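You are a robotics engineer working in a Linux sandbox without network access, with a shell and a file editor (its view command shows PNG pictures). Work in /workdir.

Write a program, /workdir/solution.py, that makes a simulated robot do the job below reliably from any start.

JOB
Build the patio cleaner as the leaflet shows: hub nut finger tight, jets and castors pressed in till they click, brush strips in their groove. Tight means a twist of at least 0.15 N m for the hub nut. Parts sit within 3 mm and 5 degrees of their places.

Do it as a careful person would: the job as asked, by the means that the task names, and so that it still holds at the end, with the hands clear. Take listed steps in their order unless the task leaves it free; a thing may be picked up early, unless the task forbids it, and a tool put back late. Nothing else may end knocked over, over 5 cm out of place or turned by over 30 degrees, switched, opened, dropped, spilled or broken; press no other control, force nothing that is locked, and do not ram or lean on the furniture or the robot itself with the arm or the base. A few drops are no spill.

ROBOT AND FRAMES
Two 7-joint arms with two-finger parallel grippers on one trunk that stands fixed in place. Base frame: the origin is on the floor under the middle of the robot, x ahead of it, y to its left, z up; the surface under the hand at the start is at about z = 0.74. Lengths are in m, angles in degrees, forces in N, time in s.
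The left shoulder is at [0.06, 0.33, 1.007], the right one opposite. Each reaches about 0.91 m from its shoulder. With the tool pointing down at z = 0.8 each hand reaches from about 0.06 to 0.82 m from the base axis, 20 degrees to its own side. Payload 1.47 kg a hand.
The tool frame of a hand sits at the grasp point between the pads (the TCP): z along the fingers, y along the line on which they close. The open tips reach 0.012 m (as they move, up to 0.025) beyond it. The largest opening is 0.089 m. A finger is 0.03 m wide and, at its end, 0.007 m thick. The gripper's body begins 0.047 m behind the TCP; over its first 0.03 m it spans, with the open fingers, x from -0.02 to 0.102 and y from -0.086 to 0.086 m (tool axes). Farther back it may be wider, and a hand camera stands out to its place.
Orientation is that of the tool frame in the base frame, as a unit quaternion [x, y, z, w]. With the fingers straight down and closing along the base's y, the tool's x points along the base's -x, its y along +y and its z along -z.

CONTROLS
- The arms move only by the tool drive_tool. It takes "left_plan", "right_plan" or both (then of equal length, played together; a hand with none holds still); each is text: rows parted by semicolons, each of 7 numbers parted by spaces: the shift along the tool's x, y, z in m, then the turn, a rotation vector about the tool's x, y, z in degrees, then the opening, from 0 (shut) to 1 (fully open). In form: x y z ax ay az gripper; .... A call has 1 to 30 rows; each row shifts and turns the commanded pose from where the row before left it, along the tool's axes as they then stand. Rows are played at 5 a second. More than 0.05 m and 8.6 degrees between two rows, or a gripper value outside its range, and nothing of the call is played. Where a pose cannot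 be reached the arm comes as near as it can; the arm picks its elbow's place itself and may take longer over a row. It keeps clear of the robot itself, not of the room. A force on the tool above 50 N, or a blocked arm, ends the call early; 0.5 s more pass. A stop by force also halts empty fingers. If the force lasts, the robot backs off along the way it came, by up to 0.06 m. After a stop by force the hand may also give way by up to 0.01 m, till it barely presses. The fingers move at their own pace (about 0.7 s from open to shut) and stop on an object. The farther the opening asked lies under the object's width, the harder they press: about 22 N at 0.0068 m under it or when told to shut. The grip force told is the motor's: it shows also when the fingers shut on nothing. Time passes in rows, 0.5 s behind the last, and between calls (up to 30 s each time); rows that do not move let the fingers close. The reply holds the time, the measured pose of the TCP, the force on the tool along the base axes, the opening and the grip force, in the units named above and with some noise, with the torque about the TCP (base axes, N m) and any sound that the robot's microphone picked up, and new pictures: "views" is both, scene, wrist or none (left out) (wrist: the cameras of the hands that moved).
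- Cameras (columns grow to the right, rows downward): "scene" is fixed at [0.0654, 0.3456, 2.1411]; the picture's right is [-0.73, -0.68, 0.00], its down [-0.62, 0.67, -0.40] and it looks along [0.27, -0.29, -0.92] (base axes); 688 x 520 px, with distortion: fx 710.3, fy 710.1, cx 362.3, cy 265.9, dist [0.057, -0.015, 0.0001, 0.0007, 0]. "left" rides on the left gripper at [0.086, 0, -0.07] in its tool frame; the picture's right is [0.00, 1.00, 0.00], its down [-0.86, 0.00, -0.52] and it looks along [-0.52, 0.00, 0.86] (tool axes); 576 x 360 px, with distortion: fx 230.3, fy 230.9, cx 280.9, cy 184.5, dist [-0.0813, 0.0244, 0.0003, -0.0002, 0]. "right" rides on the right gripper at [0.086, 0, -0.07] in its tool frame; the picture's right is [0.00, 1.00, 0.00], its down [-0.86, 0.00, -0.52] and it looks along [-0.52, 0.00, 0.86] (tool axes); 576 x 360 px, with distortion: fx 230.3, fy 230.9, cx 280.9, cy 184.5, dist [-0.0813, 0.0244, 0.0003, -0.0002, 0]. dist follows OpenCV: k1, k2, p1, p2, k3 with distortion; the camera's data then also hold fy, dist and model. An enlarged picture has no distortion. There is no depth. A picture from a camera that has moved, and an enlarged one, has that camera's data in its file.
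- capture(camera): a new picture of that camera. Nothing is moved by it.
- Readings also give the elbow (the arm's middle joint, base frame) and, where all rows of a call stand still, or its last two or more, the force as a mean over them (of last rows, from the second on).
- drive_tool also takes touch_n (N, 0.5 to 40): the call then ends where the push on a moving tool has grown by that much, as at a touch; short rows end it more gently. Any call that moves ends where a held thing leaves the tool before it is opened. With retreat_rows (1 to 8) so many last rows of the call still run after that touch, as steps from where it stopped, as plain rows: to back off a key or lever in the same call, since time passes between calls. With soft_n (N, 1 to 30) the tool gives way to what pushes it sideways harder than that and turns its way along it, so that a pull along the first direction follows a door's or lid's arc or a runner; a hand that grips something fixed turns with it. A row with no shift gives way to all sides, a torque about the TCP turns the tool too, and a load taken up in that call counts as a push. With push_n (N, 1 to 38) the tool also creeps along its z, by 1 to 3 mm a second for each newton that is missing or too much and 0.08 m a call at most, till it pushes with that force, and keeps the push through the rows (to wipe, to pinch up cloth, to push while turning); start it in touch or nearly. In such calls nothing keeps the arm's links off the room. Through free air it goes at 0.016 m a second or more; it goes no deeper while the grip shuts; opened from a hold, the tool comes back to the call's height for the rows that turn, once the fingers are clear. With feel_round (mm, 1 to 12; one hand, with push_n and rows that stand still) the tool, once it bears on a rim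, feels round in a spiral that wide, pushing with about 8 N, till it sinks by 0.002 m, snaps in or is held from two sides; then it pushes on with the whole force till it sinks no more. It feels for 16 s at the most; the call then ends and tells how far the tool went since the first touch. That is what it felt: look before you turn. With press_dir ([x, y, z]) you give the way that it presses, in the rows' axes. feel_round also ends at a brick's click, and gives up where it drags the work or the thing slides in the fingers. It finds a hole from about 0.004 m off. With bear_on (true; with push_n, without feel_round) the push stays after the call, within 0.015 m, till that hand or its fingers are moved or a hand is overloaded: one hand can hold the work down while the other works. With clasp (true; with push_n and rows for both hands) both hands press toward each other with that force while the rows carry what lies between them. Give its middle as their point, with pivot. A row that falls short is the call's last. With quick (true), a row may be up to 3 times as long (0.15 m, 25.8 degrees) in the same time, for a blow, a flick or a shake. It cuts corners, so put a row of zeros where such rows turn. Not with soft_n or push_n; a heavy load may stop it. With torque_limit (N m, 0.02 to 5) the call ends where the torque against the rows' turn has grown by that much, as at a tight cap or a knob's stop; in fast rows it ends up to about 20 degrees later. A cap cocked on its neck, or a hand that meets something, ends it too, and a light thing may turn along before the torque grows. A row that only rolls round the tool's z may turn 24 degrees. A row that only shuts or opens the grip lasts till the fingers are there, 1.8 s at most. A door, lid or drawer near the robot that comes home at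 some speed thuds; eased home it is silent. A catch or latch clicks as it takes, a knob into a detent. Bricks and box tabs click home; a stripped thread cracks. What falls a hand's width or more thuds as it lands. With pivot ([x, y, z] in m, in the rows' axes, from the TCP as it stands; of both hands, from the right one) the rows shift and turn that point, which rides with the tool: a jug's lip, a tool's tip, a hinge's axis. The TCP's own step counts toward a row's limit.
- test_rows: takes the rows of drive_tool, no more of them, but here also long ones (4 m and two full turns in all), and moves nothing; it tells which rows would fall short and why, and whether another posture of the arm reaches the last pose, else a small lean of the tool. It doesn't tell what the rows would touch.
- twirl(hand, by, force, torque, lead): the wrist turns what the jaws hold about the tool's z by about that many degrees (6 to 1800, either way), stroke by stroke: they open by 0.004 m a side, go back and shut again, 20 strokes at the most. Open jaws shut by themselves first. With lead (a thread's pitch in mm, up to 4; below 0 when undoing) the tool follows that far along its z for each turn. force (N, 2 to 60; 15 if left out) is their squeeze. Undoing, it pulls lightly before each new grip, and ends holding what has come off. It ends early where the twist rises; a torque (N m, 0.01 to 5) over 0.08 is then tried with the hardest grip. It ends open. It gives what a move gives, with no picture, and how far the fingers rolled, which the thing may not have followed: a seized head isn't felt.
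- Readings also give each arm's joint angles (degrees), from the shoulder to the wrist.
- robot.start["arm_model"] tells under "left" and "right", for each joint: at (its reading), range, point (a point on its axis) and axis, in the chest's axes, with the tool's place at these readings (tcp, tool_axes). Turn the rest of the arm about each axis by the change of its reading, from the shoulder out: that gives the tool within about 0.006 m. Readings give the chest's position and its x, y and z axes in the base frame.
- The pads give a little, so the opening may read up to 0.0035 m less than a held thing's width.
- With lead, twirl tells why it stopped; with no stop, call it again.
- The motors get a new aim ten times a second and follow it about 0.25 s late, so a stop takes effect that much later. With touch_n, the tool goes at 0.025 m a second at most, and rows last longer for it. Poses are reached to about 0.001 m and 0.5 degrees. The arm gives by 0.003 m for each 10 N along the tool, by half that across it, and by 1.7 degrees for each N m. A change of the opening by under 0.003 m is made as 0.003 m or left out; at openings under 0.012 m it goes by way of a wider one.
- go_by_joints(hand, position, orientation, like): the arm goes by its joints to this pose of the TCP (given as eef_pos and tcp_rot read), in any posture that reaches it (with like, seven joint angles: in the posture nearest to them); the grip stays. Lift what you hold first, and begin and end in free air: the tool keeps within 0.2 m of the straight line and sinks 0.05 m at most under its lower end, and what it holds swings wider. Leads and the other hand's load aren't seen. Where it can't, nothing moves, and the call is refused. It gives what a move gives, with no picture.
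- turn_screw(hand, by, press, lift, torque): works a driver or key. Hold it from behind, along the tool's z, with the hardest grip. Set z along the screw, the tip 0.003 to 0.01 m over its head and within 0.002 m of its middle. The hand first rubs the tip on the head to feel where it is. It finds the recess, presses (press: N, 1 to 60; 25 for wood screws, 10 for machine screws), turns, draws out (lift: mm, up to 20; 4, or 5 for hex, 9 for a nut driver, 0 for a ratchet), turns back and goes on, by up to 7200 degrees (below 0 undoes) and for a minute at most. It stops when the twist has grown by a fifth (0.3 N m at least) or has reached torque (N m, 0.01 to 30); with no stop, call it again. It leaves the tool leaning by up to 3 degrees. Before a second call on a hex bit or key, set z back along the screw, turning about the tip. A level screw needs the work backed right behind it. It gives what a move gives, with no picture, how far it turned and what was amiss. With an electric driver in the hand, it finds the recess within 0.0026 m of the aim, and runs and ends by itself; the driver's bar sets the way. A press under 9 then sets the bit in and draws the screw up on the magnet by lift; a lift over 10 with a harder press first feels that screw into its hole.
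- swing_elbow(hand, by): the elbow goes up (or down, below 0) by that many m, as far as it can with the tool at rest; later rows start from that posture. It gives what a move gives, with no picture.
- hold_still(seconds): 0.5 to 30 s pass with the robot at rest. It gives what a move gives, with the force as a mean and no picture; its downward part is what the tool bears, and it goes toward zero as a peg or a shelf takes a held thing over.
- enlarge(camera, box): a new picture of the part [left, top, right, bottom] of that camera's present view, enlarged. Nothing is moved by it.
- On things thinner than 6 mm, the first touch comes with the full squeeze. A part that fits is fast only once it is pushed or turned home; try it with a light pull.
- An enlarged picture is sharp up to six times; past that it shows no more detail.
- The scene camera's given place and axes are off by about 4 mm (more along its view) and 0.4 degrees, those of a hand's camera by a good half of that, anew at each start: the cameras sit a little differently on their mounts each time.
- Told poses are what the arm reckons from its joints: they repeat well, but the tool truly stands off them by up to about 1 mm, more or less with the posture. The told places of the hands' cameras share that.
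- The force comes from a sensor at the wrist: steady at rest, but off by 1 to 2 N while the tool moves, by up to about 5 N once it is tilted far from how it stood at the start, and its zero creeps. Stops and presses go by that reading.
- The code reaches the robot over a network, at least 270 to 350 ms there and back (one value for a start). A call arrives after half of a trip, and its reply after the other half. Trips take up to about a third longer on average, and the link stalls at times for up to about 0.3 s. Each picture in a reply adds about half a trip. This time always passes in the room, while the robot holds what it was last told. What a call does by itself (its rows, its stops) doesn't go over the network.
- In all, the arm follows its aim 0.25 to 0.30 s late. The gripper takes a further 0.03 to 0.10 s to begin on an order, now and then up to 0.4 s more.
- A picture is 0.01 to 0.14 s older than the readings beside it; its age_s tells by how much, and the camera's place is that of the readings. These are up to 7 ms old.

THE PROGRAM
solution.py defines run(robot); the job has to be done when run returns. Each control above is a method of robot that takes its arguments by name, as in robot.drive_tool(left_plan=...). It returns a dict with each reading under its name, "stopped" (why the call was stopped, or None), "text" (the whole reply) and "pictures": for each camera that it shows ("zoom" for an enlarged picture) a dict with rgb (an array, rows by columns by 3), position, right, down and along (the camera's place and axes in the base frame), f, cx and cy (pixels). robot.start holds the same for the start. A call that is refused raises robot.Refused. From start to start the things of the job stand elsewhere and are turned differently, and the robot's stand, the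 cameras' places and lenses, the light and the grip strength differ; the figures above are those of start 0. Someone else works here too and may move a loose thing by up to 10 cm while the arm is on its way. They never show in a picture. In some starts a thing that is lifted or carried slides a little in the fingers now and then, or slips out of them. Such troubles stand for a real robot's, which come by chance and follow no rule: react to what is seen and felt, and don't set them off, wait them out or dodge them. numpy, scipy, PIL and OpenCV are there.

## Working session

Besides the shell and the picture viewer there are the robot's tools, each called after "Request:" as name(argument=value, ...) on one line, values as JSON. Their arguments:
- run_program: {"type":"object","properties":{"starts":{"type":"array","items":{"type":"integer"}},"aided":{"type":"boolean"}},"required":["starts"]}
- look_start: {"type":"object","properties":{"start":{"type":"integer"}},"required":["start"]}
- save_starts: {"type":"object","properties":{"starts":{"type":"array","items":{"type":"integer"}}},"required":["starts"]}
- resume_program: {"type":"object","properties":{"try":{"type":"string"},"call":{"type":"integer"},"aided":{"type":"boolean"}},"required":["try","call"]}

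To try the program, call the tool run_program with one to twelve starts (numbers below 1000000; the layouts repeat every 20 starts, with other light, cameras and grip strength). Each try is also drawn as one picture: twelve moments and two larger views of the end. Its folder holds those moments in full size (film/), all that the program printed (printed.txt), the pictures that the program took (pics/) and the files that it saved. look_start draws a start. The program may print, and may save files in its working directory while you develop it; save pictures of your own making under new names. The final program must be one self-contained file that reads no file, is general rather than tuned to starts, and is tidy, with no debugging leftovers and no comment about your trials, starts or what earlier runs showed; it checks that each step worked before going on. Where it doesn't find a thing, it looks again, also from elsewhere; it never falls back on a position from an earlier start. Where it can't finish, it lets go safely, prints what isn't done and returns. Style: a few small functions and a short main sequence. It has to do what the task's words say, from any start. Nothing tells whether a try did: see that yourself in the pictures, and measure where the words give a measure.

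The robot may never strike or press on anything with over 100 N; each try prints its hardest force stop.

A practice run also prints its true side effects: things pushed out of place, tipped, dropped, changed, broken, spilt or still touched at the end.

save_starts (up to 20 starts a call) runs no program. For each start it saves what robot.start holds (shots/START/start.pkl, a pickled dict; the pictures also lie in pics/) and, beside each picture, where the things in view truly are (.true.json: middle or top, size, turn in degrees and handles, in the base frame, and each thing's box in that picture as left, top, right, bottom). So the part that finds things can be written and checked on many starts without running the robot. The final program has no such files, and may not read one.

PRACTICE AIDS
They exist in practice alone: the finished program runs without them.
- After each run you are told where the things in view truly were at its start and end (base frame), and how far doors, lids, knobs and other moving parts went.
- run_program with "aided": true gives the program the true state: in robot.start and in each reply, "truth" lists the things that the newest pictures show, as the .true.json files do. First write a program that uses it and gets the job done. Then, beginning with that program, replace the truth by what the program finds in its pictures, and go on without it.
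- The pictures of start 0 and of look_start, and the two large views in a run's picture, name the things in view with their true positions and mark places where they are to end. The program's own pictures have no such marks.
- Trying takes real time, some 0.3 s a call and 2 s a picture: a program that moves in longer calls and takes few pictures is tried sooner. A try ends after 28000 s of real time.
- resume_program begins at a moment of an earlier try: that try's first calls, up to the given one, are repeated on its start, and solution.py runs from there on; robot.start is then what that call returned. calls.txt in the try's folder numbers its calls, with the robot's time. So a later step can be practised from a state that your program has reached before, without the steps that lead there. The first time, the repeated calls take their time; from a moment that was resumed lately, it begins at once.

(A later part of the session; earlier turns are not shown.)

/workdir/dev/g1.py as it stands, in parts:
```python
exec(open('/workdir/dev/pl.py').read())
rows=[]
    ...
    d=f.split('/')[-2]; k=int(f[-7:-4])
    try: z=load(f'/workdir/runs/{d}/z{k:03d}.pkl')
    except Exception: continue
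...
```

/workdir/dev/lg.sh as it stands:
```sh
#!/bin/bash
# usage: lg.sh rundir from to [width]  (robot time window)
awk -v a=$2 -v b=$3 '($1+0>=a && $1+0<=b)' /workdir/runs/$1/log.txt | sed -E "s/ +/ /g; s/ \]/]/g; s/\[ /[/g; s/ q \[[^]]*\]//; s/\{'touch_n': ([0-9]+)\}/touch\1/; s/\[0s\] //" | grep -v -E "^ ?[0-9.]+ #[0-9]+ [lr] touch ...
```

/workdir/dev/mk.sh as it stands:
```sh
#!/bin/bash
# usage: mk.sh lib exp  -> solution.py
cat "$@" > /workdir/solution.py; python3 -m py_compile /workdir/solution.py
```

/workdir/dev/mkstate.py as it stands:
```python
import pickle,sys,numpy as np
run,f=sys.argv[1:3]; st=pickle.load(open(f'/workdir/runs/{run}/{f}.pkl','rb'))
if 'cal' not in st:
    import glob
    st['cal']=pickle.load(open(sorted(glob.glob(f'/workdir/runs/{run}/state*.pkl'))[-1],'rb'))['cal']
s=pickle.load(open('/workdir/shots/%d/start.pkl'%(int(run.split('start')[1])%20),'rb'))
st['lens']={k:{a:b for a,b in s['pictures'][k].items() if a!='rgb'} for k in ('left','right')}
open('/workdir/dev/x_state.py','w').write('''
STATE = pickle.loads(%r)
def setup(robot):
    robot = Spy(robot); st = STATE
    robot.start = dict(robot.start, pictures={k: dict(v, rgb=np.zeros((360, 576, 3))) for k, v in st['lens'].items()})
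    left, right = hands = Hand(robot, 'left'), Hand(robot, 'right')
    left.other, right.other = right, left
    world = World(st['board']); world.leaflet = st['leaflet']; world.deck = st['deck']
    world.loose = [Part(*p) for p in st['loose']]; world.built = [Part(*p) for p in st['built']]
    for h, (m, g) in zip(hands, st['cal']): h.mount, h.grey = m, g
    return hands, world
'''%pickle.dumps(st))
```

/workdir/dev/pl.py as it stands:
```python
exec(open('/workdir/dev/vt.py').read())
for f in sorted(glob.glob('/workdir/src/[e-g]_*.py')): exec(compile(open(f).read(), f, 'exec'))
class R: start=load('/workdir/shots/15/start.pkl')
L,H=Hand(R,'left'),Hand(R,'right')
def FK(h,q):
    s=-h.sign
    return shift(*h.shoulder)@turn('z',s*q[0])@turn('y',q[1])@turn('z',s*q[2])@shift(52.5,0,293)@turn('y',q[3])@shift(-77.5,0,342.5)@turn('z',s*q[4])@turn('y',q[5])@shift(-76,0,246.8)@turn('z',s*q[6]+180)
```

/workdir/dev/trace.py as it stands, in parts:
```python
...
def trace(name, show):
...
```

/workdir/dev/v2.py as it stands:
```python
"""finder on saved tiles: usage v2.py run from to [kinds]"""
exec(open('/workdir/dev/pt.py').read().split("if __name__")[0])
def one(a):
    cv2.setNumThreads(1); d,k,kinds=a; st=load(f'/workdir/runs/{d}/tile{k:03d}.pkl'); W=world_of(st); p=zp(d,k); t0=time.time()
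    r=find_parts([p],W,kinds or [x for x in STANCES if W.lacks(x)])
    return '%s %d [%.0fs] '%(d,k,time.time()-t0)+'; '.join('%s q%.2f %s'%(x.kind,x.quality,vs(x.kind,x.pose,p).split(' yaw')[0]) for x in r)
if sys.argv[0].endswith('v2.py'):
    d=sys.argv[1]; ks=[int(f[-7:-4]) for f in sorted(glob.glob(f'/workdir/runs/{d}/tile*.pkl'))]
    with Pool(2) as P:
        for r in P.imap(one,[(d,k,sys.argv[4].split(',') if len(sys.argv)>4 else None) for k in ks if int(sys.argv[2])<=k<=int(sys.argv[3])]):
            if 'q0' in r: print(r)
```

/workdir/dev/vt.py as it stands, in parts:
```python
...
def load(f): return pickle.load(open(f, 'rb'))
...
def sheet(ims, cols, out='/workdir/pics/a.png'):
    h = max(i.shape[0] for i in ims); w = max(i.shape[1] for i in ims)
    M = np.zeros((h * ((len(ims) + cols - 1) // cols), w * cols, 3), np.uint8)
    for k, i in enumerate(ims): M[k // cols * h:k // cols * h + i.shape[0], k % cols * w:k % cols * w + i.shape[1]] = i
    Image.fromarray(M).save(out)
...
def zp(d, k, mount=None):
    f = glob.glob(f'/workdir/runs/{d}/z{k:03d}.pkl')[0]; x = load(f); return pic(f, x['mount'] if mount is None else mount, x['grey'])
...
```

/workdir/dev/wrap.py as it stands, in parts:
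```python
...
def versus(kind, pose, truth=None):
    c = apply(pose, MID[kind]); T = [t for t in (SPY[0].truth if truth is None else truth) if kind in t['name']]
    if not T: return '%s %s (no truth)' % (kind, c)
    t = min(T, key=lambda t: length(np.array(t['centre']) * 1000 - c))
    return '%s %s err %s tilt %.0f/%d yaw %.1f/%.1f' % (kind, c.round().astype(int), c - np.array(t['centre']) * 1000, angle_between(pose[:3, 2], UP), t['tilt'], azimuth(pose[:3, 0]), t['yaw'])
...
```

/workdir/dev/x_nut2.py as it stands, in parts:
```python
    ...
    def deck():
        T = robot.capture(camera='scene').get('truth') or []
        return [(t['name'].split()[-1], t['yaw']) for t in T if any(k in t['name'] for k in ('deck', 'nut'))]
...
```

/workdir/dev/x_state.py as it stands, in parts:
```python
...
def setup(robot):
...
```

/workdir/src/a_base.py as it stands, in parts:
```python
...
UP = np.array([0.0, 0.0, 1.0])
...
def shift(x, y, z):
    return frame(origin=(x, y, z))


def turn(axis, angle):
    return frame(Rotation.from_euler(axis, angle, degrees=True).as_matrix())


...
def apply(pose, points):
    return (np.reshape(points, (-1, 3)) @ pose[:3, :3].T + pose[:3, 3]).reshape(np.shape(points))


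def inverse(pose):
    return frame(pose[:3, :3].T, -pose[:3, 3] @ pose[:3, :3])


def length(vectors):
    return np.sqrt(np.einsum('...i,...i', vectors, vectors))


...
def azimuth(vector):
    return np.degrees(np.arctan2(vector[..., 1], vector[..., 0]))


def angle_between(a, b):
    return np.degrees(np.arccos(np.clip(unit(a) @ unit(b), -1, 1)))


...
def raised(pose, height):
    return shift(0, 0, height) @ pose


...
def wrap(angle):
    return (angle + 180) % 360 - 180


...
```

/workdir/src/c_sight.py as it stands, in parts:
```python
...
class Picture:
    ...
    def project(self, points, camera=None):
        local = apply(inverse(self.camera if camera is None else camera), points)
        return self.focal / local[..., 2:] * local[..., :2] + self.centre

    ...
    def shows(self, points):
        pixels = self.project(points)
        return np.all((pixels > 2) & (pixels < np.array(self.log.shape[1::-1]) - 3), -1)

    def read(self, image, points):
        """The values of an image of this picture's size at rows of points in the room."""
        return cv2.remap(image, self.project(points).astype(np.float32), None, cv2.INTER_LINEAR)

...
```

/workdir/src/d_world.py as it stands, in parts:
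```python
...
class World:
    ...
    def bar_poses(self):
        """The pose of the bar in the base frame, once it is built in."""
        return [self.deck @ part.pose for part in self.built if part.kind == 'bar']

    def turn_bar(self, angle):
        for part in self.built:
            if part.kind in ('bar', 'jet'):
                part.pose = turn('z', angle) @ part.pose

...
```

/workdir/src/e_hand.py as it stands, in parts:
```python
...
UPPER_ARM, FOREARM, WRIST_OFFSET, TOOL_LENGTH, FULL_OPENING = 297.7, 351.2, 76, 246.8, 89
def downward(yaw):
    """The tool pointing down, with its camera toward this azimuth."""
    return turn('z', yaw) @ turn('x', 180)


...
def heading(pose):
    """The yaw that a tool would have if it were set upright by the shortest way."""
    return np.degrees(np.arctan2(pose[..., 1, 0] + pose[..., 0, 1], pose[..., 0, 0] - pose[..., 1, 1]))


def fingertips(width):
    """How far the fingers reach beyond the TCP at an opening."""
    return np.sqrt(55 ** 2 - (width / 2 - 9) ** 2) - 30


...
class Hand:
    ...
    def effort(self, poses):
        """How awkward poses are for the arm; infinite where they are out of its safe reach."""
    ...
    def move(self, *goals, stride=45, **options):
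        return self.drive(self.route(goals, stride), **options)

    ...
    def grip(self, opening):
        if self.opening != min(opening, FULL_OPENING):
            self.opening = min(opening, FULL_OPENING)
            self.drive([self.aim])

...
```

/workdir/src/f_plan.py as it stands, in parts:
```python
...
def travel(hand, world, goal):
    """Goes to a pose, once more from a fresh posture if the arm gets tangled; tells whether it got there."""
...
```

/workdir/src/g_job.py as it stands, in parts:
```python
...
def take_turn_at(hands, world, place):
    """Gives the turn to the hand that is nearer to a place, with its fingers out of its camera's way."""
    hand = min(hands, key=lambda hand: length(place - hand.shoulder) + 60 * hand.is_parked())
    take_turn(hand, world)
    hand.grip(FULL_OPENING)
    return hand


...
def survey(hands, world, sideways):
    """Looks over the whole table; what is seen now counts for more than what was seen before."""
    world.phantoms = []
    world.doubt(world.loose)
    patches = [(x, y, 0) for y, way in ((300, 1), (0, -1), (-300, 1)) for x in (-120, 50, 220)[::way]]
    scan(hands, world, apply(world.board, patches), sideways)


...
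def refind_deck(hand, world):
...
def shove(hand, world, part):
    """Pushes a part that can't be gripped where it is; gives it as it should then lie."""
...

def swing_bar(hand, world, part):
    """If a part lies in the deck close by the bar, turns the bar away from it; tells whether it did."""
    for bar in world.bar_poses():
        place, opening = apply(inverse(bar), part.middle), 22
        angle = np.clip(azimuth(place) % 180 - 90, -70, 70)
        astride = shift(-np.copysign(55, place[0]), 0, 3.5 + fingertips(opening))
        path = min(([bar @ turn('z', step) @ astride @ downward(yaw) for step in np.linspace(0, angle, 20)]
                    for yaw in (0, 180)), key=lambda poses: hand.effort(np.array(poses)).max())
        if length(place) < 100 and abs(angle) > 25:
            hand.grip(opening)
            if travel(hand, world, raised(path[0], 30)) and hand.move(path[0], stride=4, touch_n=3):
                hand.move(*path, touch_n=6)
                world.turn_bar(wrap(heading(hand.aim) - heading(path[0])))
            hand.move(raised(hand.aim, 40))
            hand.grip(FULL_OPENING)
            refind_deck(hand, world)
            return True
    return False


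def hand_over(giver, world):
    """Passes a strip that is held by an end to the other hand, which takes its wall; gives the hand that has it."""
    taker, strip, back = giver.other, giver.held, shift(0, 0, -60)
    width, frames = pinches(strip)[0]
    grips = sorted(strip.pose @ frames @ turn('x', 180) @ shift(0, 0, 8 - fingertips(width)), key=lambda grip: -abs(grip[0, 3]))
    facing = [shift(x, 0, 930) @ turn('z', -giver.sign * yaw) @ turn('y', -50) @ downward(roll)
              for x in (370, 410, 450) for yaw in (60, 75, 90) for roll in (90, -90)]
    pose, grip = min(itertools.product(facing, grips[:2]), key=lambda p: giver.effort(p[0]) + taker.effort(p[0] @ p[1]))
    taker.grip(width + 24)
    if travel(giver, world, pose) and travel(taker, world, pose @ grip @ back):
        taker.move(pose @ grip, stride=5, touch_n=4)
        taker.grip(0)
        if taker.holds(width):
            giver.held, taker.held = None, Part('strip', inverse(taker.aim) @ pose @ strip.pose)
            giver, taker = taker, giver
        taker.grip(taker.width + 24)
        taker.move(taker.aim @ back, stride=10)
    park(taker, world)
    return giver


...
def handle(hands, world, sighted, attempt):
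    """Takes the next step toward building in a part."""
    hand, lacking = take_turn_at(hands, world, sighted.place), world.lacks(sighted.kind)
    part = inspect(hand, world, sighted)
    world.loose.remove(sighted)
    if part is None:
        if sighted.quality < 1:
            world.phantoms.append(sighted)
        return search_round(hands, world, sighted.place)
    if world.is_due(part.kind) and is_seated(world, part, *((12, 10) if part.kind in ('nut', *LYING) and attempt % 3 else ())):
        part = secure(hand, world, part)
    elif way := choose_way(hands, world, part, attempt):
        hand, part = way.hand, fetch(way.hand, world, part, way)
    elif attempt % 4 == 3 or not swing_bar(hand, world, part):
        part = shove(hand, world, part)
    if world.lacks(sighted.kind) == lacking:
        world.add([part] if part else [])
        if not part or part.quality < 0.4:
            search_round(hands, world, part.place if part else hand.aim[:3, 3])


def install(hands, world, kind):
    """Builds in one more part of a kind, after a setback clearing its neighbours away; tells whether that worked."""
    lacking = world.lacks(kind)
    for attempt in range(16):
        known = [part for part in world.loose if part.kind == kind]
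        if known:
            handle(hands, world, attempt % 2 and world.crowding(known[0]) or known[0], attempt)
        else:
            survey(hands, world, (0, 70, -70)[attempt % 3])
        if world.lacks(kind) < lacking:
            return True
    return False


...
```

View /workdir/pics/a.png

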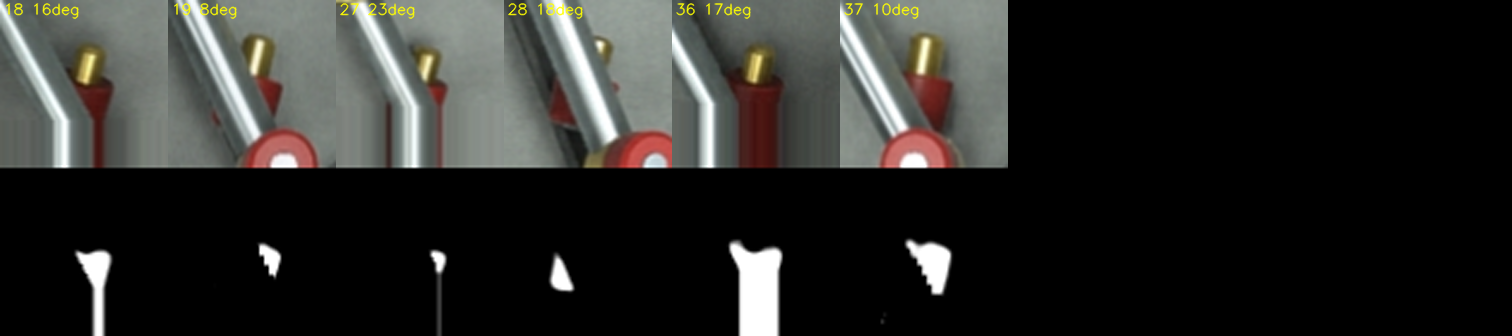

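```bash
cd /workdir; python3 - <<'E'
p='src/g_job.py'; s=open(p).read()
a=s.index('def swing_bar'); b=s.index('def hand_over')
s=s[:a]+'''def swing_bar(hands, world, angle):
    """Turns the built-in bar between the open fingers, to uncover what may lie under it."""
    hand, opening = take_turn_at(hands, world, world.deck[:3, 3]), 22
    paths = np.array([[bar @ turn('z', step) @ shift(arm, 0, 5 + fingertips(opening)) @ downward(yaw)
                       for step in np.linspace(0, angle, 20)]
                      for bar in world.bar_poses() for arm in (50, -50) for yaw in (0, 180)])
    path = paths[hand.effort(paths).max(1).argmin()]
    hand.grip(opening)
    if travel(hand, world, raised(path[0], 30)) and hand.move(path[0], stride=4, touch_n=3):
        hand.move(*path, touch_n=6)
        world.turn_bar(wrap(heading(hand.aim) - heading(path[0])))
    hand.move(raised(hand.aim, 40))
    hand.grip(FULL_OPENING)
    refind_deck(hand, world)


'''+s[b:]
s=s.replace('''    elif attempt % 4 == 3 or not swing_bar(hand, world, part):
        part = shove(hand, world, part)
''','''    elif attempt % 4 < 3 and (angle := world.swing_from(part)):
        swing_bar(hands, world, angle)
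    else:
        part = shove(hand, world, part)
''')
s=s.replace('''        else:
            survey(hands, world, (0, 70, -70)[attempt % 3])
''','''        else:
            if attempt % 2 and world.bar_poses():
                swing_bar(hands, world, 60)
            survey(hands, world, (0, 70, -70)[attempt % 3])
''')
open(p,'w').write(s)
p='src/d_world.py'; s=open(p).read()
s=s.replace('''    def turn_bar(self, angle):''','''    def swing_from(self, part):
        """How far to turn the built-in bar to get it away from a part in the deck; None if there is no need."""
        for bar in self.bar_poses():
            place = apply(inverse(bar), part.middle)
            angle = azimuth(place) % 180 - 90
            if length(place) < 100 and abs(angle) > 25:
                return np.clip(angle, -70, 70)

    def turn_bar(self, angle):''')
open(p,'w').write(s)
p='dev/trace.py'; s=open(p).read()
import re
s=re.sub(r"trace\('swing_bar'.*\n","trace('swing_bar', lambda r, h, w, a: 'SWUNG %.0f %s' % (a, versus('bar', w.bar_poses()[0])))\n",s)
open(p,'w').write(s)
E
ls runs/030_start39 | grep state; python3 dev/mkstate.py 030_start39 state0073; cat > dev/x_jets.py <<'E'
def run(robot):
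    hands, world = setup(robot)
    install(hands, world, 'jet')
E
dev/mk.sh src/[a-g]_*.py dev/wrap.py dev/trace.py dev/x_state.py dev/x_jets.py; sed -n 488,491p runs/030_start39/calls.txt
```

```text
state0073.pkl
488 1302.5 s enlarge
489 1303.0 s enlarge
490 1310.9 s drive_tool
491 1311.2 s enlarge
```

Request:
resume_program(try="030_start39", call=489, aided=true)

```text
start 39: the program ran to its end; ended at 1691 s after 153 calls; force stops 0; side effects: none; picture: runs/031_start39/film.png
truly, at the start (base frame, m): ball bearing middle [0.369, -0.214, 0.755], turned -42.0 degrees; nylon sleeve middle [0.468, -0.35, 0.755], turned -24.0 degrees; spray bar middle [0.427, -0.25, 0.758], turned -90.0 degrees; brush strip middle [0.347, 0.249, 0.766], turned 57.0 degrees; brush strip middle [0.445, 0.24, 0.766], turned -90.0 degrees; brush strip middle [0.507, 0.24, 0.766], turned -90.0 degrees; brush strip middle [0.625, 0.236, 0.763], turned -72.0 degrees; hub nut middle [0.347, -0.315, 0.757], turned -87.0 degrees; water jet middle [0.468, -0.168, 0.759], turned -36.0 degrees; water jet middle [0.629, -0.315, 0.759], turned 79.0 degrees; ball castor middle [0.573, -0.165, 0.774], turned -90.0 degrees; ball castor middle [0.661, -0.195, 0.753], turned -50.0 degrees; ball castor middle [0.337, -0.04, 0.764], turned -106.0 degrees; ball castor middle [0.626, -0.357, 0.763], turned -165.0 degrees; cleaner deck middle [0.495, 0.0, 0.779], turned -90.0 degrees; cleaner job board middle [0.475, 0.0, 0.754], turned -90.0 degrees
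truly, at the end (base frame, m): ball bearing middle [0.49, 0.007, 0.765], turned -133.0 degrees; nylon sleeve middle [0.49, 0.007, 0.775], turned -37.0 degrees; spray bar middle [0.49, 0.007, 0.788], turned -95.0 degrees; brush strip middle [0.347, 0.249, 0.766], turned 57.0 degrees; brush strip middle [0.445, 0.24, 0.766], turned -90.0 degrees; brush strip middle [0.507, 0.24, 0.766], turned -90.0 degrees; brush strip middle [0.625, 0.236, 0.763], turned -72.0 degrees; hub nut middle [0.49, 0.007, 0.804], turned -103.0 degrees; water jet middle [0.482, -0.076, 0.798], turned -85.0 degrees; water jet middle [0.498, 0.089, 0.798], turned -22.0 degrees; ball castor middle [0.573, -0.165, 0.774], turned -90.0 degrees; ball castor middle [0.661, -0.195, 0.753], turned -50.0 degrees; ball castor middle [0.333, 0.051, 0.763], turned 89.0 degrees; ball castor middle [0.626, -0.357, 0.763], turned -171.0 degrees; cleaner deck middle [0.49, 0.007, 0.779], turned -153.0 degrees; cleaner job board middle [0.475, 0.0, 0.754], turned -90.0 degrees
```

```bash
cd /workdir; dev/lg.sh 031_start39 0 3000 200 | grep -v "follow_deck"
```

```text
1360.7 scan z9 #23 [23s] str(458,242)0.62 str(641,240)0.58 str(335,256)0.53 str(519,240)0.52 cas(573,-163)0.48 cas(625,-363)0.47 cas(665,-188)0.47 cas(329,-39)0.38 jet(446,-29)0.26
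1373.1 inspect z11 #27 [1s] NONE for jet [446. -29. 768.] q0.26
1382.7 scan z13 #31 [6s] str(458,242)0.62 cas(573,-165)0.59 str(641,240)0.58 str(335,256)0.53 str(519,240)0.52 cas(625,-363)0.47 cas(665,-188)0.47 cas(329,-39)0.38
1456.0 scan z22 #57 [31s] str(336,256)0.59 cas(573,-164)0.56 str(642,241)0.54 str(519,239)0.53 str(457,240)0.51 cas(627,-363)0.50 cas(664,-190)0.45 cas(329,-39)0.38
1478.9 swing_bar z23 #65 [3s] SWUNG 60 bar [490 7 788] err [0.2 0.4 0.1] tilt 0/0 yaw -93.8/-95.0
1551.9 scan z32 #88 [26s] jet(442,-29)0.59 str(459,238)0.58 str(335,256)0.54 str(643,238)0.53 str(519,243)0.50 cas(625,-363)0.46 cas(664,-188)0.46 cas(573,-164)0.45 cas(329,-39)0.38
1564.9 inspect z34 #92 [1s] jet [441 -28 763] err [-0.2 0.8 -0.3] tilt 93/93 yaw -102.6/134.0 q0.61
1564.9 choose_way z34 #93 [2s] c35.2 r [437 -27 785] lean 10 cam-10 roll 129 w18+10 in hand [5. -0. 22.] RELAY r [384 -313 782] lean 10 cam-10 roll 57
1582.7 pick z35 #101 ok w18.0 fit q0.73 d [0.6 0.5 -0.2 -0. -0.2 -0.]
1597.3 lay_down z35 #106 [1s] jet [381.4 -318.3 759.] tilt 93 r [387 -309 861] lean 10 cam-10 roll 56
1606.9 inspect z37 #111 [1s] jet [383 -318 759] err [0.3 0.2 0.2] tilt 93/93 yaw 150.5/59.0 q0.65
1620.0 choose_way z37 #115 [3s] c16.1 l [393 -301 779] lean 60 cam+60 roll -57 w18+10 in hand [-10. -0. 22.]
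1650.1 pick z39 #130 ok w17.6 fit q0.73 d [-0.1 -0.8 -0. 0.1 -0. 0.3]
1656.0 measure_held z40 #132 jet [496 89 823] err [-0.5 0. -0.3] tilt 0/0 yaw -109.2/-23.0 q0.74 slide [0. -0.1 0.1 -0.1 -0.1 0.2]
1656.0 line_up z40 #132 l [515 82 820] lean 33 cam-33 roll 6
1659.8 lower_in z40 #134 True off [0. 0. 0.]
1672.1 #141 l {'push_n': 14} [498.2 90.4 828.9] w0.0 F [0.3 3.8 14.3] ['heard: snap']
1673.3 press_home z40 #142 True
1689.6 look_at_seat z44 #153 [5s] jet [498 89 798] err [0. 0.1 0.4] tilt 0/0 yaw -108.9/-22.0 q0.73 off [0.3 -0.5 1.2] ['bar -121.9']
1689.6 install z44 #153 [107s] ======== jet True
```

```bash
cd /workdir; cat > dev/crop.py <<'E'
"""crop.py run x,y,z colour [n]: crops of survey tiles round a place"""
exec(open('/workdir/dev/pl.py').read())
ims=[]; d=sys.argv[1]; c=np.array(eval(sys.argv[2]),float)
for f in sorted(glob.glob(f'/workdir/runs/{d}/tile*.pkl'))[int(sys.argv[4]) if len(sys.argv)>4 else 0:]:
    k=int(f[-7:-4]); p=zp(d,k)
    if not p.shows(c[None]).all(): continue
    uv=p.project(c); rgb=load(f'/workdir/runs/{d}/z{k:03d}.pkl')['rgb']
    a=cv2.getRectSubPix(rgb,(80,80),tuple(map(float,uv))); b=cv2.getRectSubPix(p.colours[sys.argv[3]],(80,80),tuple(map(float,uv)))
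    im=cv2.resize(np.vstack([a,np.dstack([b*255]*3).astype(np.uint8)]),None,fx=2.2,fy=2.2,interpolation=cv2.INTER_CUBIC)
    cv2.putText(im,'%d %.0fdeg az%.0f'%(k,angle_between(p.eye-c,UP),azimuth(p.eye-c)),(3,14),0,.5,(255,255,0),1,cv2.LINE_AA); ims.append(im)
sheet(ims[:16],8)
E
OMP_NUM_THREADS=1 python3 dev/crop.py 031_start39 333,51,763 black; OMP_NUM_THREADS=1 python3 dev/v2.py 031_start39 0 32 castor
```

```text
031_start39 6 [2s] castor q0.27 err [-1.   0.  -2.3] tilt 81.7/90
031_start39 8 [1s] castor q0.39 err [-0.5  0.3 -0.5] tilt 90.0/90; castor q0.48 err [ 0.1  1.1 -2.9] tilt 0.1/0
031_start39 9 [1s] castor q0.47 err [-1.1 -0.8 -4.9] tilt 88.9/90; castor q0.47 err [-0.3  2.8 -6.4] tilt 92.3/90
031_start39 12 [1s] castor q0.59 err [ 0.  -0.3 -3. ] tilt 0.0/0; castor q0.29 err [  85.8 -103.4    9.4] tilt 76.8/90
031_start39 13 [1s] castor q0.27 err [ 7.3  1.7 -3.2] tilt 100.8/90
031_start39 16 [2s] castor q0.26 err [292.  184.7  -0.5] tilt 90.0/90
031_start39 18 [2s] castor q0.56 err [ 0.5  0.4 -2.9] tilt 0.0/0
031_start39 19 [2s] castor q0.26 err [ 6.1  1.4 -1.9] tilt 84.7/90
031_start39 20 [0s] castor q0.27 err [ -53.5 -224.   -10.4] tilt 90.0/90
031_start39 21 [1s] castor q0.50 err [ 1.1 -0.6 -5.6] tilt 92.1/90; castor q0.45 err [-1.1  0.2 -0.5] tilt 90.0/90; castor q0.45 err [ 0.8  5.3 -3.4] tilt 179.9/0
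031_start39 22 [2s] castor q0.48 err [-0.5 -0.2 -0.5] tilt 90.0/90; castor q0.44 err [-0.6  0.6 -0.5] tilt 90.0/90; castor q0.26 err [ 141.6 -112.6   -1.2] tilt 81.0/90
031_start39 28 [2s] castor q0.40 err [ 1.7 -3.5 -3.5] tilt 180.0/0
031_start39 29 [2s] castor q0.25 err [-1.  -0.5 -0.5] tilt 90.0/90
031_start39 31 [1s] castor q0.44 err [ 1.1 -1.5 -5.3] tilt 90.1/90; castor q0.45 err [ 0.1  0.8 -2.9] tilt 0.1/0
031_start39 32 [1s] castor q0.46 err [-1.2 -1.  -6.1] tilt 88.3/90; castor q0.46 err [-0.7  2.4 -6.9] tilt 88.3/90
```

View /workdir/pics/a.png

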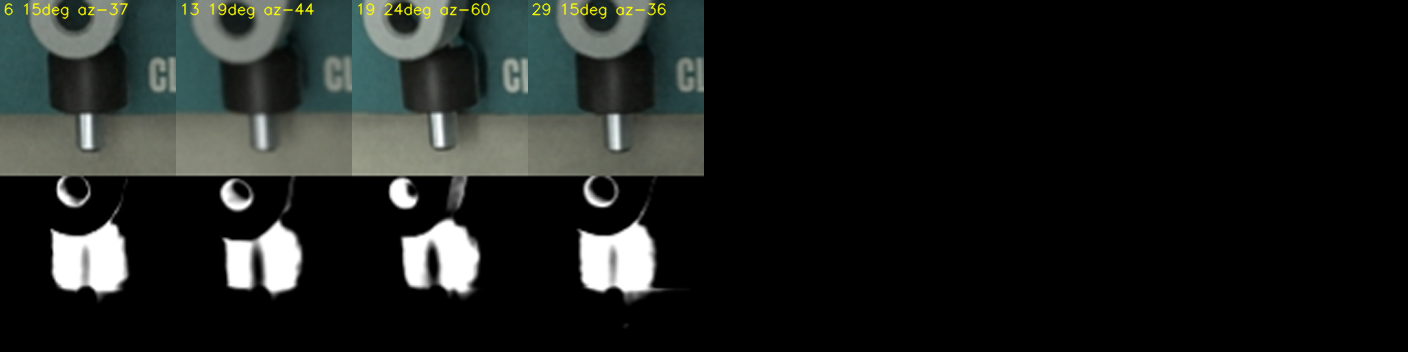

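```bash
cd /workdir; python3 dev/mkstate.py 031_start39 state0153; cat > dev/x_jets.py <<'E'
def run(robot):
    hands, world = setup(robot)
    world.loose.sort(key=lambda p: p.quality)
    for _ in range(4):
        if not install(hands, world, 'castor'): break
E
dev/mk.sh src/[a-g]_*.py dev/wrap.py dev/trace.py dev/x_state.py dev/x_jets.py; tail -1 runs/031_start39/calls.txt
```

```text
642 1690.3 s enlarge
```

Request:
resume_program(try="031_start39", call=642, aided=true)

```text
start 39: the program ran to its end; ended at 2126 s after 205 calls; force stops 0; side effects: none; picture: runs/032_start39/film.png
truly, at the start (base frame, m): ball bearing middle [0.369, -0.214, 0.755], turned -42.0 degrees; nylon sleeve middle [0.468, -0.35, 0.755], turned -24.0 degrees; spray bar middle [0.427, -0.25, 0.758], turned -90.0 degrees; brush strip middle [0.347, 0.249, 0.766], turned 57.0 degrees; brush strip middle [0.445, 0.24, 0.766], turned -90.0 degrees; brush strip middle [0.507, 0.24, 0.766], turned -90.0 degrees; brush strip middle [0.625, 0.236, 0.763], turned -72.0 degrees; hub nut middle [0.347, -0.315, 0.757], turned -87.0 degrees; water jet middle [0.468, -0.168, 0.759], turned -36.0 degrees; water jet middle [0.629, -0.315, 0.759], turned 79.0 degrees; ball castor middle [0.573, -0.165, 0.774], turned -90.0 degrees; ball castor middle [0.661, -0.195, 0.753], turned -50.0 degrees; ball castor middle [0.337, -0.04, 0.764], turned -106.0 degrees; ball castor middle [0.626, -0.357, 0.763], turned -165.0 degrees; cleaner deck middle [0.495, 0.0, 0.779], turned -90.0 degrees; cleaner job board middle [0.475, 0.0, 0.754], turned -90.0 degrees
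truly, at the end (base frame, m): ball bearing middle [0.496, 0.004, 0.765], turned -132.0 degrees; nylon sleeve middle [0.496, 0.004, 0.775], turned -36.0 degrees; spray bar middle [0.496, 0.004, 0.788], turned -95.0 degrees; brush strip middle [0.347, 0.249, 0.766], turned 57.0 degrees; brush strip middle [0.446, 0.24, 0.766], turned -90.0 degrees; brush strip middle [0.508, 0.24, 0.766], turned -90.0 degrees; brush strip middle [0.626, 0.236, 0.763], turned -72.0 degrees; hub nut middle [0.496, 0.004, 0.804], turned -103.0 degrees; water jet middle [0.488, -0.079, 0.798], turned -84.0 degrees; water jet middle [0.503, 0.087, 0.798], turned -58.0 degrees; ball castor middle [0.537, 0.134, 0.799], turned -63.0 degrees; ball castor middle [0.625, -0.037, 0.799], turned -110.0 degrees; ball castor middle [0.366, 0.046, 0.799], turned 176.0 degrees; ball castor middle [0.454, -0.125, 0.799], turned -92.0 degrees; cleaner deck middle [0.496, 0.004, 0.779], turned -153.0 degrees; cleaner job board middle [0.475, 0.0, 0.754], turned -90.0 degrees
```

```bash
cd /workdir; python3 dev/sum.py 032; dev/lg.sh 032_start39 0 5000 200 | grep "inspect\|scan\|choose\|shove\|pick\|install" | sed 's/str([^ ]* //g' | cut -c1-170
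```

```text
39: cas none@1700. | cas | cas relay. | cas []
1700.2 inspect z2 #5 [1s] NONE for castor [330. -40. 759.] q0.38
1711.7 scan z4 #9 [7s] cas(625,-363)0.46 cas(664,-188)0.46 cas(326,51)0.45 cas(573,-164)0.45
1732.5 inspect z6 #17 [2s] castor [626 -357 763] err [-0.1 0.1 -0.1] tilt 90/90 yaw -171.1/-171.0 q0.57
1732.5 choose_way z6 #18 [2s] c15.5 r [629 -343 782] lean 52 cam+48 roll -73 w26+10 in hand [-10. -0. 19.4]
1764.9 pick z8 #33 ok w25.9 fit q0.61 d [0.1 0. -0.1 -0.1 -0. 0.2]
1805.2 install z13 #56 [20s] ======== castor True
1820.0 inspect z15 #60 [2s] castor [661 -194 752] err [-0.1 0.9 -0.8] tilt 90/90 yaw -50.2/-50.0 q0.54
1820.0 choose_way z15 #61 [2s] c19.3 r [652 -201 775] lean 40 cam+40 roll 28 w26+10 in hand [-10. -0. 21.9]
1843.8 pick z17 #71 ok w25.6 fit q0.63 d [0.2 -0.2 0. -0. 0. 0.3]
1886.6 install z22 #94 [14s] ======== castor True
1912.6 inspect z24 #101 [2s] castor [333 51 763] err [-0.1 -0.2 0.] tilt 90/90 yaw 88.2/88.0 q0.56
1923.5 choose_way z24 #104 [2s] c23.6 r [328 51 780] lean 0 cam-0 roll -57 w26+10 in hand [10. 0. 16.9] RELAY r [379 -278 780] lean 0 cam+0 roll 51
1937.2 pick z25 #112 ok w25.2 fit q0.41 d [0.1 0.5 0.1 0. 0.1 1.1]
1962.5 inspect z27 #122 [2s] castor [382 -272 763] err [-0. 0.5 -0.3] tilt 90/90 yaw 149.3/150.0 q0.56
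1974.1 choose_way z27 #126 [3s] c13.3 l [390 -259 783] lean 40 cam+40 roll -60 w26+10 in hand [-5. 0. 21.9]
1999.0 pick z29 #137 ok w25.6 fit q0.67 d [0.5 -1.1 -0. -0.1 0.1 0.6]
2041.3 install z34 #160 [18s] ======== castor True
2067.5 inspect z36 #170 [2s] castor [573 -164 773] err [-0.2 0.5 -0.6] tilt 0/0 yaw 0.0/-90.0 q0.60
2067.5 choose_way z36 #171 [1s] c0.0 r [573 -164 795] lean 0 cam+0 roll 6 w26+10 in hand [0. 0. 16.9]
2082.6 pick z37 #179 ok w25.9 fit q0.64 d [0.7 0.3 0.1 0.2 -0.2 -0.]
2125.0 install z43 #205 [10s] ======== castor True
```

```bash
cd /workdir; dev/lg.sh 025_start37 1600 1830 210 | grep -v "scan"; echo; dev/lg.sh 025_start76 1480 1690 210 | grep -v "scan"
```

```text
1612.6 inspect z153 #666 [4s] strip [396 293 767] err [0.2 1.2 0.6] tilt 1/0 yaw -149.7/-150.0 q0.49
1612.6 choose_way z153 #667 c0.7 l [402 283 789] lean 1 cam-0 roll 38 w8+10 in hand [0. 0. 16.8]
1629.6 pick z154 #675 ok w7.7 fit q0.42 d [0.1 0. 0. -0.1 -0.2 0.4]
1634.7 measure_held z155 #677 strip [445 55 821] err [0.3 -0.3 4.4] tilt 1/1 yaw 84.1/87.0 q0.37 slide [0.8 0.3 -0.3 0.2 -0.4 2.9]
1634.7 follow_deck z156 #678 [1s] True deck [545 50 779] err [-0. 0.3 0.1] tilt 0/0 yaw -3.1/-93.0
1634.7 line_up z156 #678 [1s] l [435 57 822] lean 1 cam-1 roll -54
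1639.2 #680 l touch6 [434.4 56.2 834.1] w7.7 F [-0.3 0.1 0.] ['touched']
1643.0 #681 l {'push_n': 8} [434.6 55.7 833.7] w7.7 F [-2.9 1.5 7.9] []
1643.0 lower_in z156 #681 False off [0.1 -1.3 12.1]
1651.9 measure_held z157 #688 strip [446 57 819] err [0.1 -1.3 4.9] tilt 0/0 yaw 88.5/90.0 q0.33 slide [-0. 0.2 -0.2 0.2 -0.2 -1.2]
1651.9 follow_deck z158 #689 [1s] True deck [545 50 779] err [-0.1 -0.1 0.2] tilt 0/0 yaw -2.9/-93.0
1651.9 line_up z158 #689 [1s] l [435 56 822] lean 1 cam-0 roll -55
1657.2 #691 l touch6 [435.6 55.3 826.2] w7.7 F [2.2 -2. -1.1] ['touched']
1659.8 #692 l {'push_n': 8} [435.7 55.1 826.2] w7.7 F [-1.4 0.8 9.1] []
1677.0 #693 l {'push_n': 8, 'feel_round': 3} [437.1 56.4 825.8] w7.7 F [-5.5 -0.5 8.9] ['the left tool went since the first touch: [0.0015, 0.0012, -0.0003]']
1677.0 lower_in z158 #693 False off [2.3 -0.1 4.3]
1685.9 measure_held z159 #700 strip [448 57 818] err [-0.2 -0.8 4.4] tilt 0/0 yaw 88.5/90.0 q0.33 slide [0.1 0.1 0.3 0.1 0. 0.1]
1685.9 follow_deck z160 #701 [1s] True deck [546 52 780] err [-0.3 0.6 0.7] tilt 0/0 yaw -2.9/-93.0
1685.9 line_up z160 #701 [1s] l [436 58 822] lean 1 cam-1 roll -55
1690.5 #703 l touch6 [436.1 56.9 833.3] w7.7 F [0.6 0.2 -1.1] ['touched']
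1694.1 #704 l {'push_n': 8} [436.9 55.9 825.6] w7.7 F [-0.8 -0.2 8.1] []
1711.1 #705 l {'push_n': 8, 'feel_round': 3} [438.8 57.4 825.4] w7.7 F [-5.7 0.6 10.2] ['the left tool went since the first touch: [0.0019, 0.0016, -0.0003]']
1711.1 lower_in z160 #705 False off [3. -0.8 3.1]
1727.2 #712 l touch3 [466.4 497.5 780.9] w7.7 F [0.2 0.1 -0.8] ['touched']
1727.2 release before z161 l [466 498 781] lean 1 cam-0 roll -7 w7.7 strip [465 509 759] err [1.8 0.9 2.8] tilt 0/0 yaw -166.6/-165.0
1729.0 release opened z162 l [466 498 781] lean 1 cam-0 roll -7 w15.6 strip [465 509 759] err [0.8 0.9 2.8] tilt 0/0 yaw -166.6/-165.0
1732.0 release back z163 l [467 497 821] lean 1 cam-0 roll -7 w15.6 strip [465 509 759] err [0.8 0.9 2.8] tilt 0/0 yaw -166.6/-165.0
1733.6 lay_down z163 #718 [1s] strip [467.7 496.9 740.] tilt 0 l [466 498 861] lean 1 cam-0 roll -7
1744.9 inspect z165 #723 [2s] strip [463 509 755] err [-0.7 0.8 -0.6] tilt 0/0 yaw -164.9/-165.0 q0.50
1744.9 choose_way z165 #724 c0.4 l [466 497 778] lean 0 cam-0 roll -7 w8+10 in hand [0. 0. 16.8]
1759.9 pick z166 #732 ok w7.9 fit q0.44 d [-0.1 -0.4 -0.1 -0.1 0.2 -0.2]
1764.9 measure_held z167 #734 strip [447 57 824] err [0.1 -0.2 0.3] tilt 1/1 yaw 85.5/87.0 q0.38 slide [-0.7 0.3 0.4 0.4 0. 1.6]
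1764.9 follow_deck z168 #735 True deck [547 54 780] err [-0.6 0.7 0.7] tilt 0/0 yaw -2.2/-92.0
1764.9 line_up z168 #735 [1s] l [437 57 823] lean 0 cam-0 roll -55
1770.3 #737 l touch6 [438.1 56.4 825.4] w7.7 F [1.1 -1. -0.4] ['touched']
1772.6 #738 l {'push_n': 8} [438. 56.3 825.4] w7.7 F [0.5 0.9 6.3] []
1772.6 lower_in z168 #738 False off [0.9 -0.9 2.5]
1781.2 measure_held z169 #745 strip [448 58 818] err [0.8 -0.2 3.1] tilt 0/1 yaw 87.7/89.0 q0.33 slide [0.6 0.1 0.7 0.3 -0.2 -0.1]
1781.2 follow_deck z170 #746 True deck [547 54 779] err [-0.6 -0.2 0.5] tilt 0/0 yaw -2.2/-92.0
1781.2 line_up z170 #746 [1s] l [437 58 823] lean 1 cam+0 roll -55
1786.5 #748 l touch6 [437.6 56.6 825.7] w7.7 F [1.7 -1.8 -0.6] ['touched']
1788.9 #749 l {'push_n': 8} [437.9 56.5 825.4] w7.7 F [-0.5 -0.6 7.1] []
1806.0 #750 l {'push_n': 8, 'feel_round': 3} [439.9 55.5 825.] w7.7 F [-0.5 5. 5.6] ['the left tool went since the first touch: [0.002, -0.0011, -0.0004]']
1806.0 lower_in z170 #750 False off [2.5 -2.6 1.7]
1814.8 measure_held z171 #757 strip [447 55 820] err [0.3 -0.6 2.4] tilt 0/0 yaw 88.0/89.0 q0.36 slide [0.1 -0. 0.3 0.1 -0. -0.1]
1814.8 follow_deck z172 #758 True deck [549 55 779] err [-0. -0.4 0.4] tilt 0/0 yaw -1.3/-91.0
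1814.8 line_up z172 #758 [1s] l [439 57 824] lean 1 cam+0 roll -54
1820.2 #760 l touch6 [439.8 56.8 825.] w7.7 F [0.8 -0.9 -0.2] ['touched']
1820.2 lower_in z172 #760 True off [0.8 -0.5 1.4]

1489.3 #571 r touch3 [431.5 -400.7 779.4] w8.0 F [0.5 -0.2 0.2] ['touched']
1489.3 release before z123 r [432 -401 779] lean 1 cam-1 roll -10 w8.0 strip [469 -395 757] err [-1.6 -0.3 0.9] tilt 1/1 yaw 179.5/-179.0
1491.2 release opened z124 r [432 -401 779] lean 1 cam-1 roll -10 w15.6 strip [469 -395 757] err [-1.6 -0.3 0.9] tilt 1/0 yaw 179.5/-179.0
1494.3 release back z125 r [432 -400 819] lean 0 cam-0 roll -10 w15.6 strip [469 -395 757] err [-1.6 -0.3 0.9] tilt 1/0 yaw 179.5/-179.0
1496.0 lay_down z125 #577 [1s] strip [469.2 -407.6 740.] tilt 0 r [432 -401 859] lean 1 cam-1 roll -10
1506.4 inspect z127 #582 [2s] strip [471 -395 756] err [0.2 -0.5 -0.2] tilt 0/0 yaw -179.2/-179.0 q0.59
1506.4 choose_way z127 #583 c1.6 r [491 -406 778] lean 0 cam+0 roll 21 w8+10 in hand [-19.3 -1.7 16.8]
1522.9 pick z128 #591 ok w8.0 fit q0.45 d [0.2 -0.5 -0. 0. 0.3 -0.1]
1531.9 measure_held z129 #597 strip [547 -51 824] err [1. -0.8 0.8] tilt 1/0 yaw 178.9/180.0 q0.33 slide [-0.2 0.3 -0.8 0.4 -0.2 0.8]
1531.9 follow_deck z130 #598 [1s] True deck [546 50 780] err [1.4 -1.4 0.7] tilt 0/0 yaw -0.5/-90.0
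1531.9 line_up z130 #598 [1s] r [565 -59 822] lean 0 cam+0 roll -18
1537.4 lower_in z130 #600 True off [0. 0. -2.]
1553.8 follow_deck z134 #610 [4s] True deck [546 50 780] err [0.9 -0.9 0.9] tilt 0/0 yaw -0.5/-90.0
1553.8 look_at_seat z134 #610 [4s] strip [544 -49 800] err [-0.5 -1. 0.1] tilt 1/0 yaw 179.6/-180.0 q0.66 off [-0.6 -0.2 -0.4] []
1553.8 install z134 #610 [14s] ======== strip True
1575.1 inspect z136 #617 [3s] strip [496 290 766] err [-0.3 -0.5 -0.1] tilt 0/0 yaw -89.9/-90.0 q0.61
1575.1 choose_way z136 #618 c1.4 l [508 290 788] lean 0 cam+0 roll -85 w8+10 in hand [-0. 0. 16.8]
1592.0 pick z137 #626 ok w7.2 fit q0.57 d [0.2 0. -0. 0.3 -0.1 -0.1]
1595.4 measure_held z138 #628 strip [645 47 822] err [-0.3 -1.8 8.] tilt 0/1 yaw -88.4/-91.0 q0.29 slide [1.2 -0.1 0.7 -0.1 -0.2 -2.]
1595.4 follow_deck z139 #629 [1s] True deck [545 50 780] err [-0.1 -0.9 0.5] tilt 0/0 yaw -0.1/-90.0
1595.4 line_up z139 #629 [1s] l [656 51 823] lean 0 cam+0 roll -67
1600.4 #631 l touch6 [656. 50.2 836.6] w7.6 F [-0.7 -0.8 1.] ['touched']
1604.5 #632 l {'push_n': 8} [656.2 50.4 836.3] w7.6 F [-2. -1.2 8.] []
1604.5 lower_in z139 #632 False off [0.5 -0.8 13.3]
1615.6 measure_held z140 #639 strip [546 151 818] err [1. -1.3 7.6] tilt 0/2 yaw 0.1/-3.0 q0.29 slide [0.1 -0.1 -0.2 0.1 -0.2 -0.6]
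1615.6 follow_deck z141 #640 [1s] True deck [545 50 779] err [0.4 -1. 0.3] tilt 0/0 yaw -0.0/-90.0
1615.6 line_up z141 #640 [1s] l [544 161 823] lean 0 cam+0 roll 17
1620.5 #642 l touch6 [544.8 162.5 838.5] w7.2 F [-0.4 1.3 0.5] ['touched']
1625.0 #643 l {'push_n': 8} [545.5 162.2 838.2] w7.2 F [-1.6 2.2 8.4] []
1630.5 #644 l {'push_n': 8, 'feel_round': 3} [544.1 161.4 830.7] w7.2 F [-0.3 0.1 0.2] ['the left tool went since the first touch: [-0.0013, -0.0008, -0.0074]', 'stopped in row 5 (left hand): it sank and bears 
1630.5 lower_in z141 #644 False off [0.2 0.6 8.1]
1634.2 measure_held z142 #647 strip [545 148 823] err [1.2 -0.6 8.] tilt 0/1 yaw -0.2/-3.0 q0.31 slide [-0.3 -0.1 0.3 -0.1 -0.2 0.1]
1634.2 follow_deck z143 #648 [1s] True deck [545 50 780] err [-0.4 -0.9 0.7] tilt 0/0 yaw -0.0/-90.0
1634.2 line_up z143 #648 [1s] l [543 161 823] lean 1 cam+1 roll 17
1639.1 #650 l touch6 [546.9 161.4 836.] w7.6 F [-0.2 0. 0.4] ['touched']
1643.2 #651 l {'push_n': 8} [547.9 162. 833.7] w7.6 F [-3. 1.7 8.3] []
1660.3 #652 l {'push_n': 8, 'feel_round': 3} [541.6 157.3 829.7] w7.6 F [0. -2. 7.2] ['the left tool went since the first touch: [-0.0063, -0.0048, -0.0038]']
1660.3 lower_in z143 #652 False off [-1.7 -3.5 6.4]
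1674.9 #659 l touch3 [465.8 509.1 789.2] w7.2 F [-0.4 0.5 0.1] ['touched']
1674.9 release before z144 l [466 509 789] lean 0 cam+0 roll -13 w7.2 strip [470 498 766] err [0.7 -0.2 7.] tilt 0/3 yaw 13.3/11.0
1676.8 release opened z145 l [466 509 789] lean 0 cam+0 roll -13 w15.2 strip [470 498 766] err [0.7 -0.2 10.] tilt 0/0 yaw 13.3/13.0
1679.9 release back z146 l [466 509 829] lean 0 cam+0 roll -13 w15.2 strip [470 498 766] err [0.7 -0.2 10.] tilt 0/0 yaw 13.3/13.0
1681.7 lay_down z146 #665 [1s] strip [466.9 509.8 740.] tilt 0 l [466 509 869] lean 0 cam+0 roll -13
```

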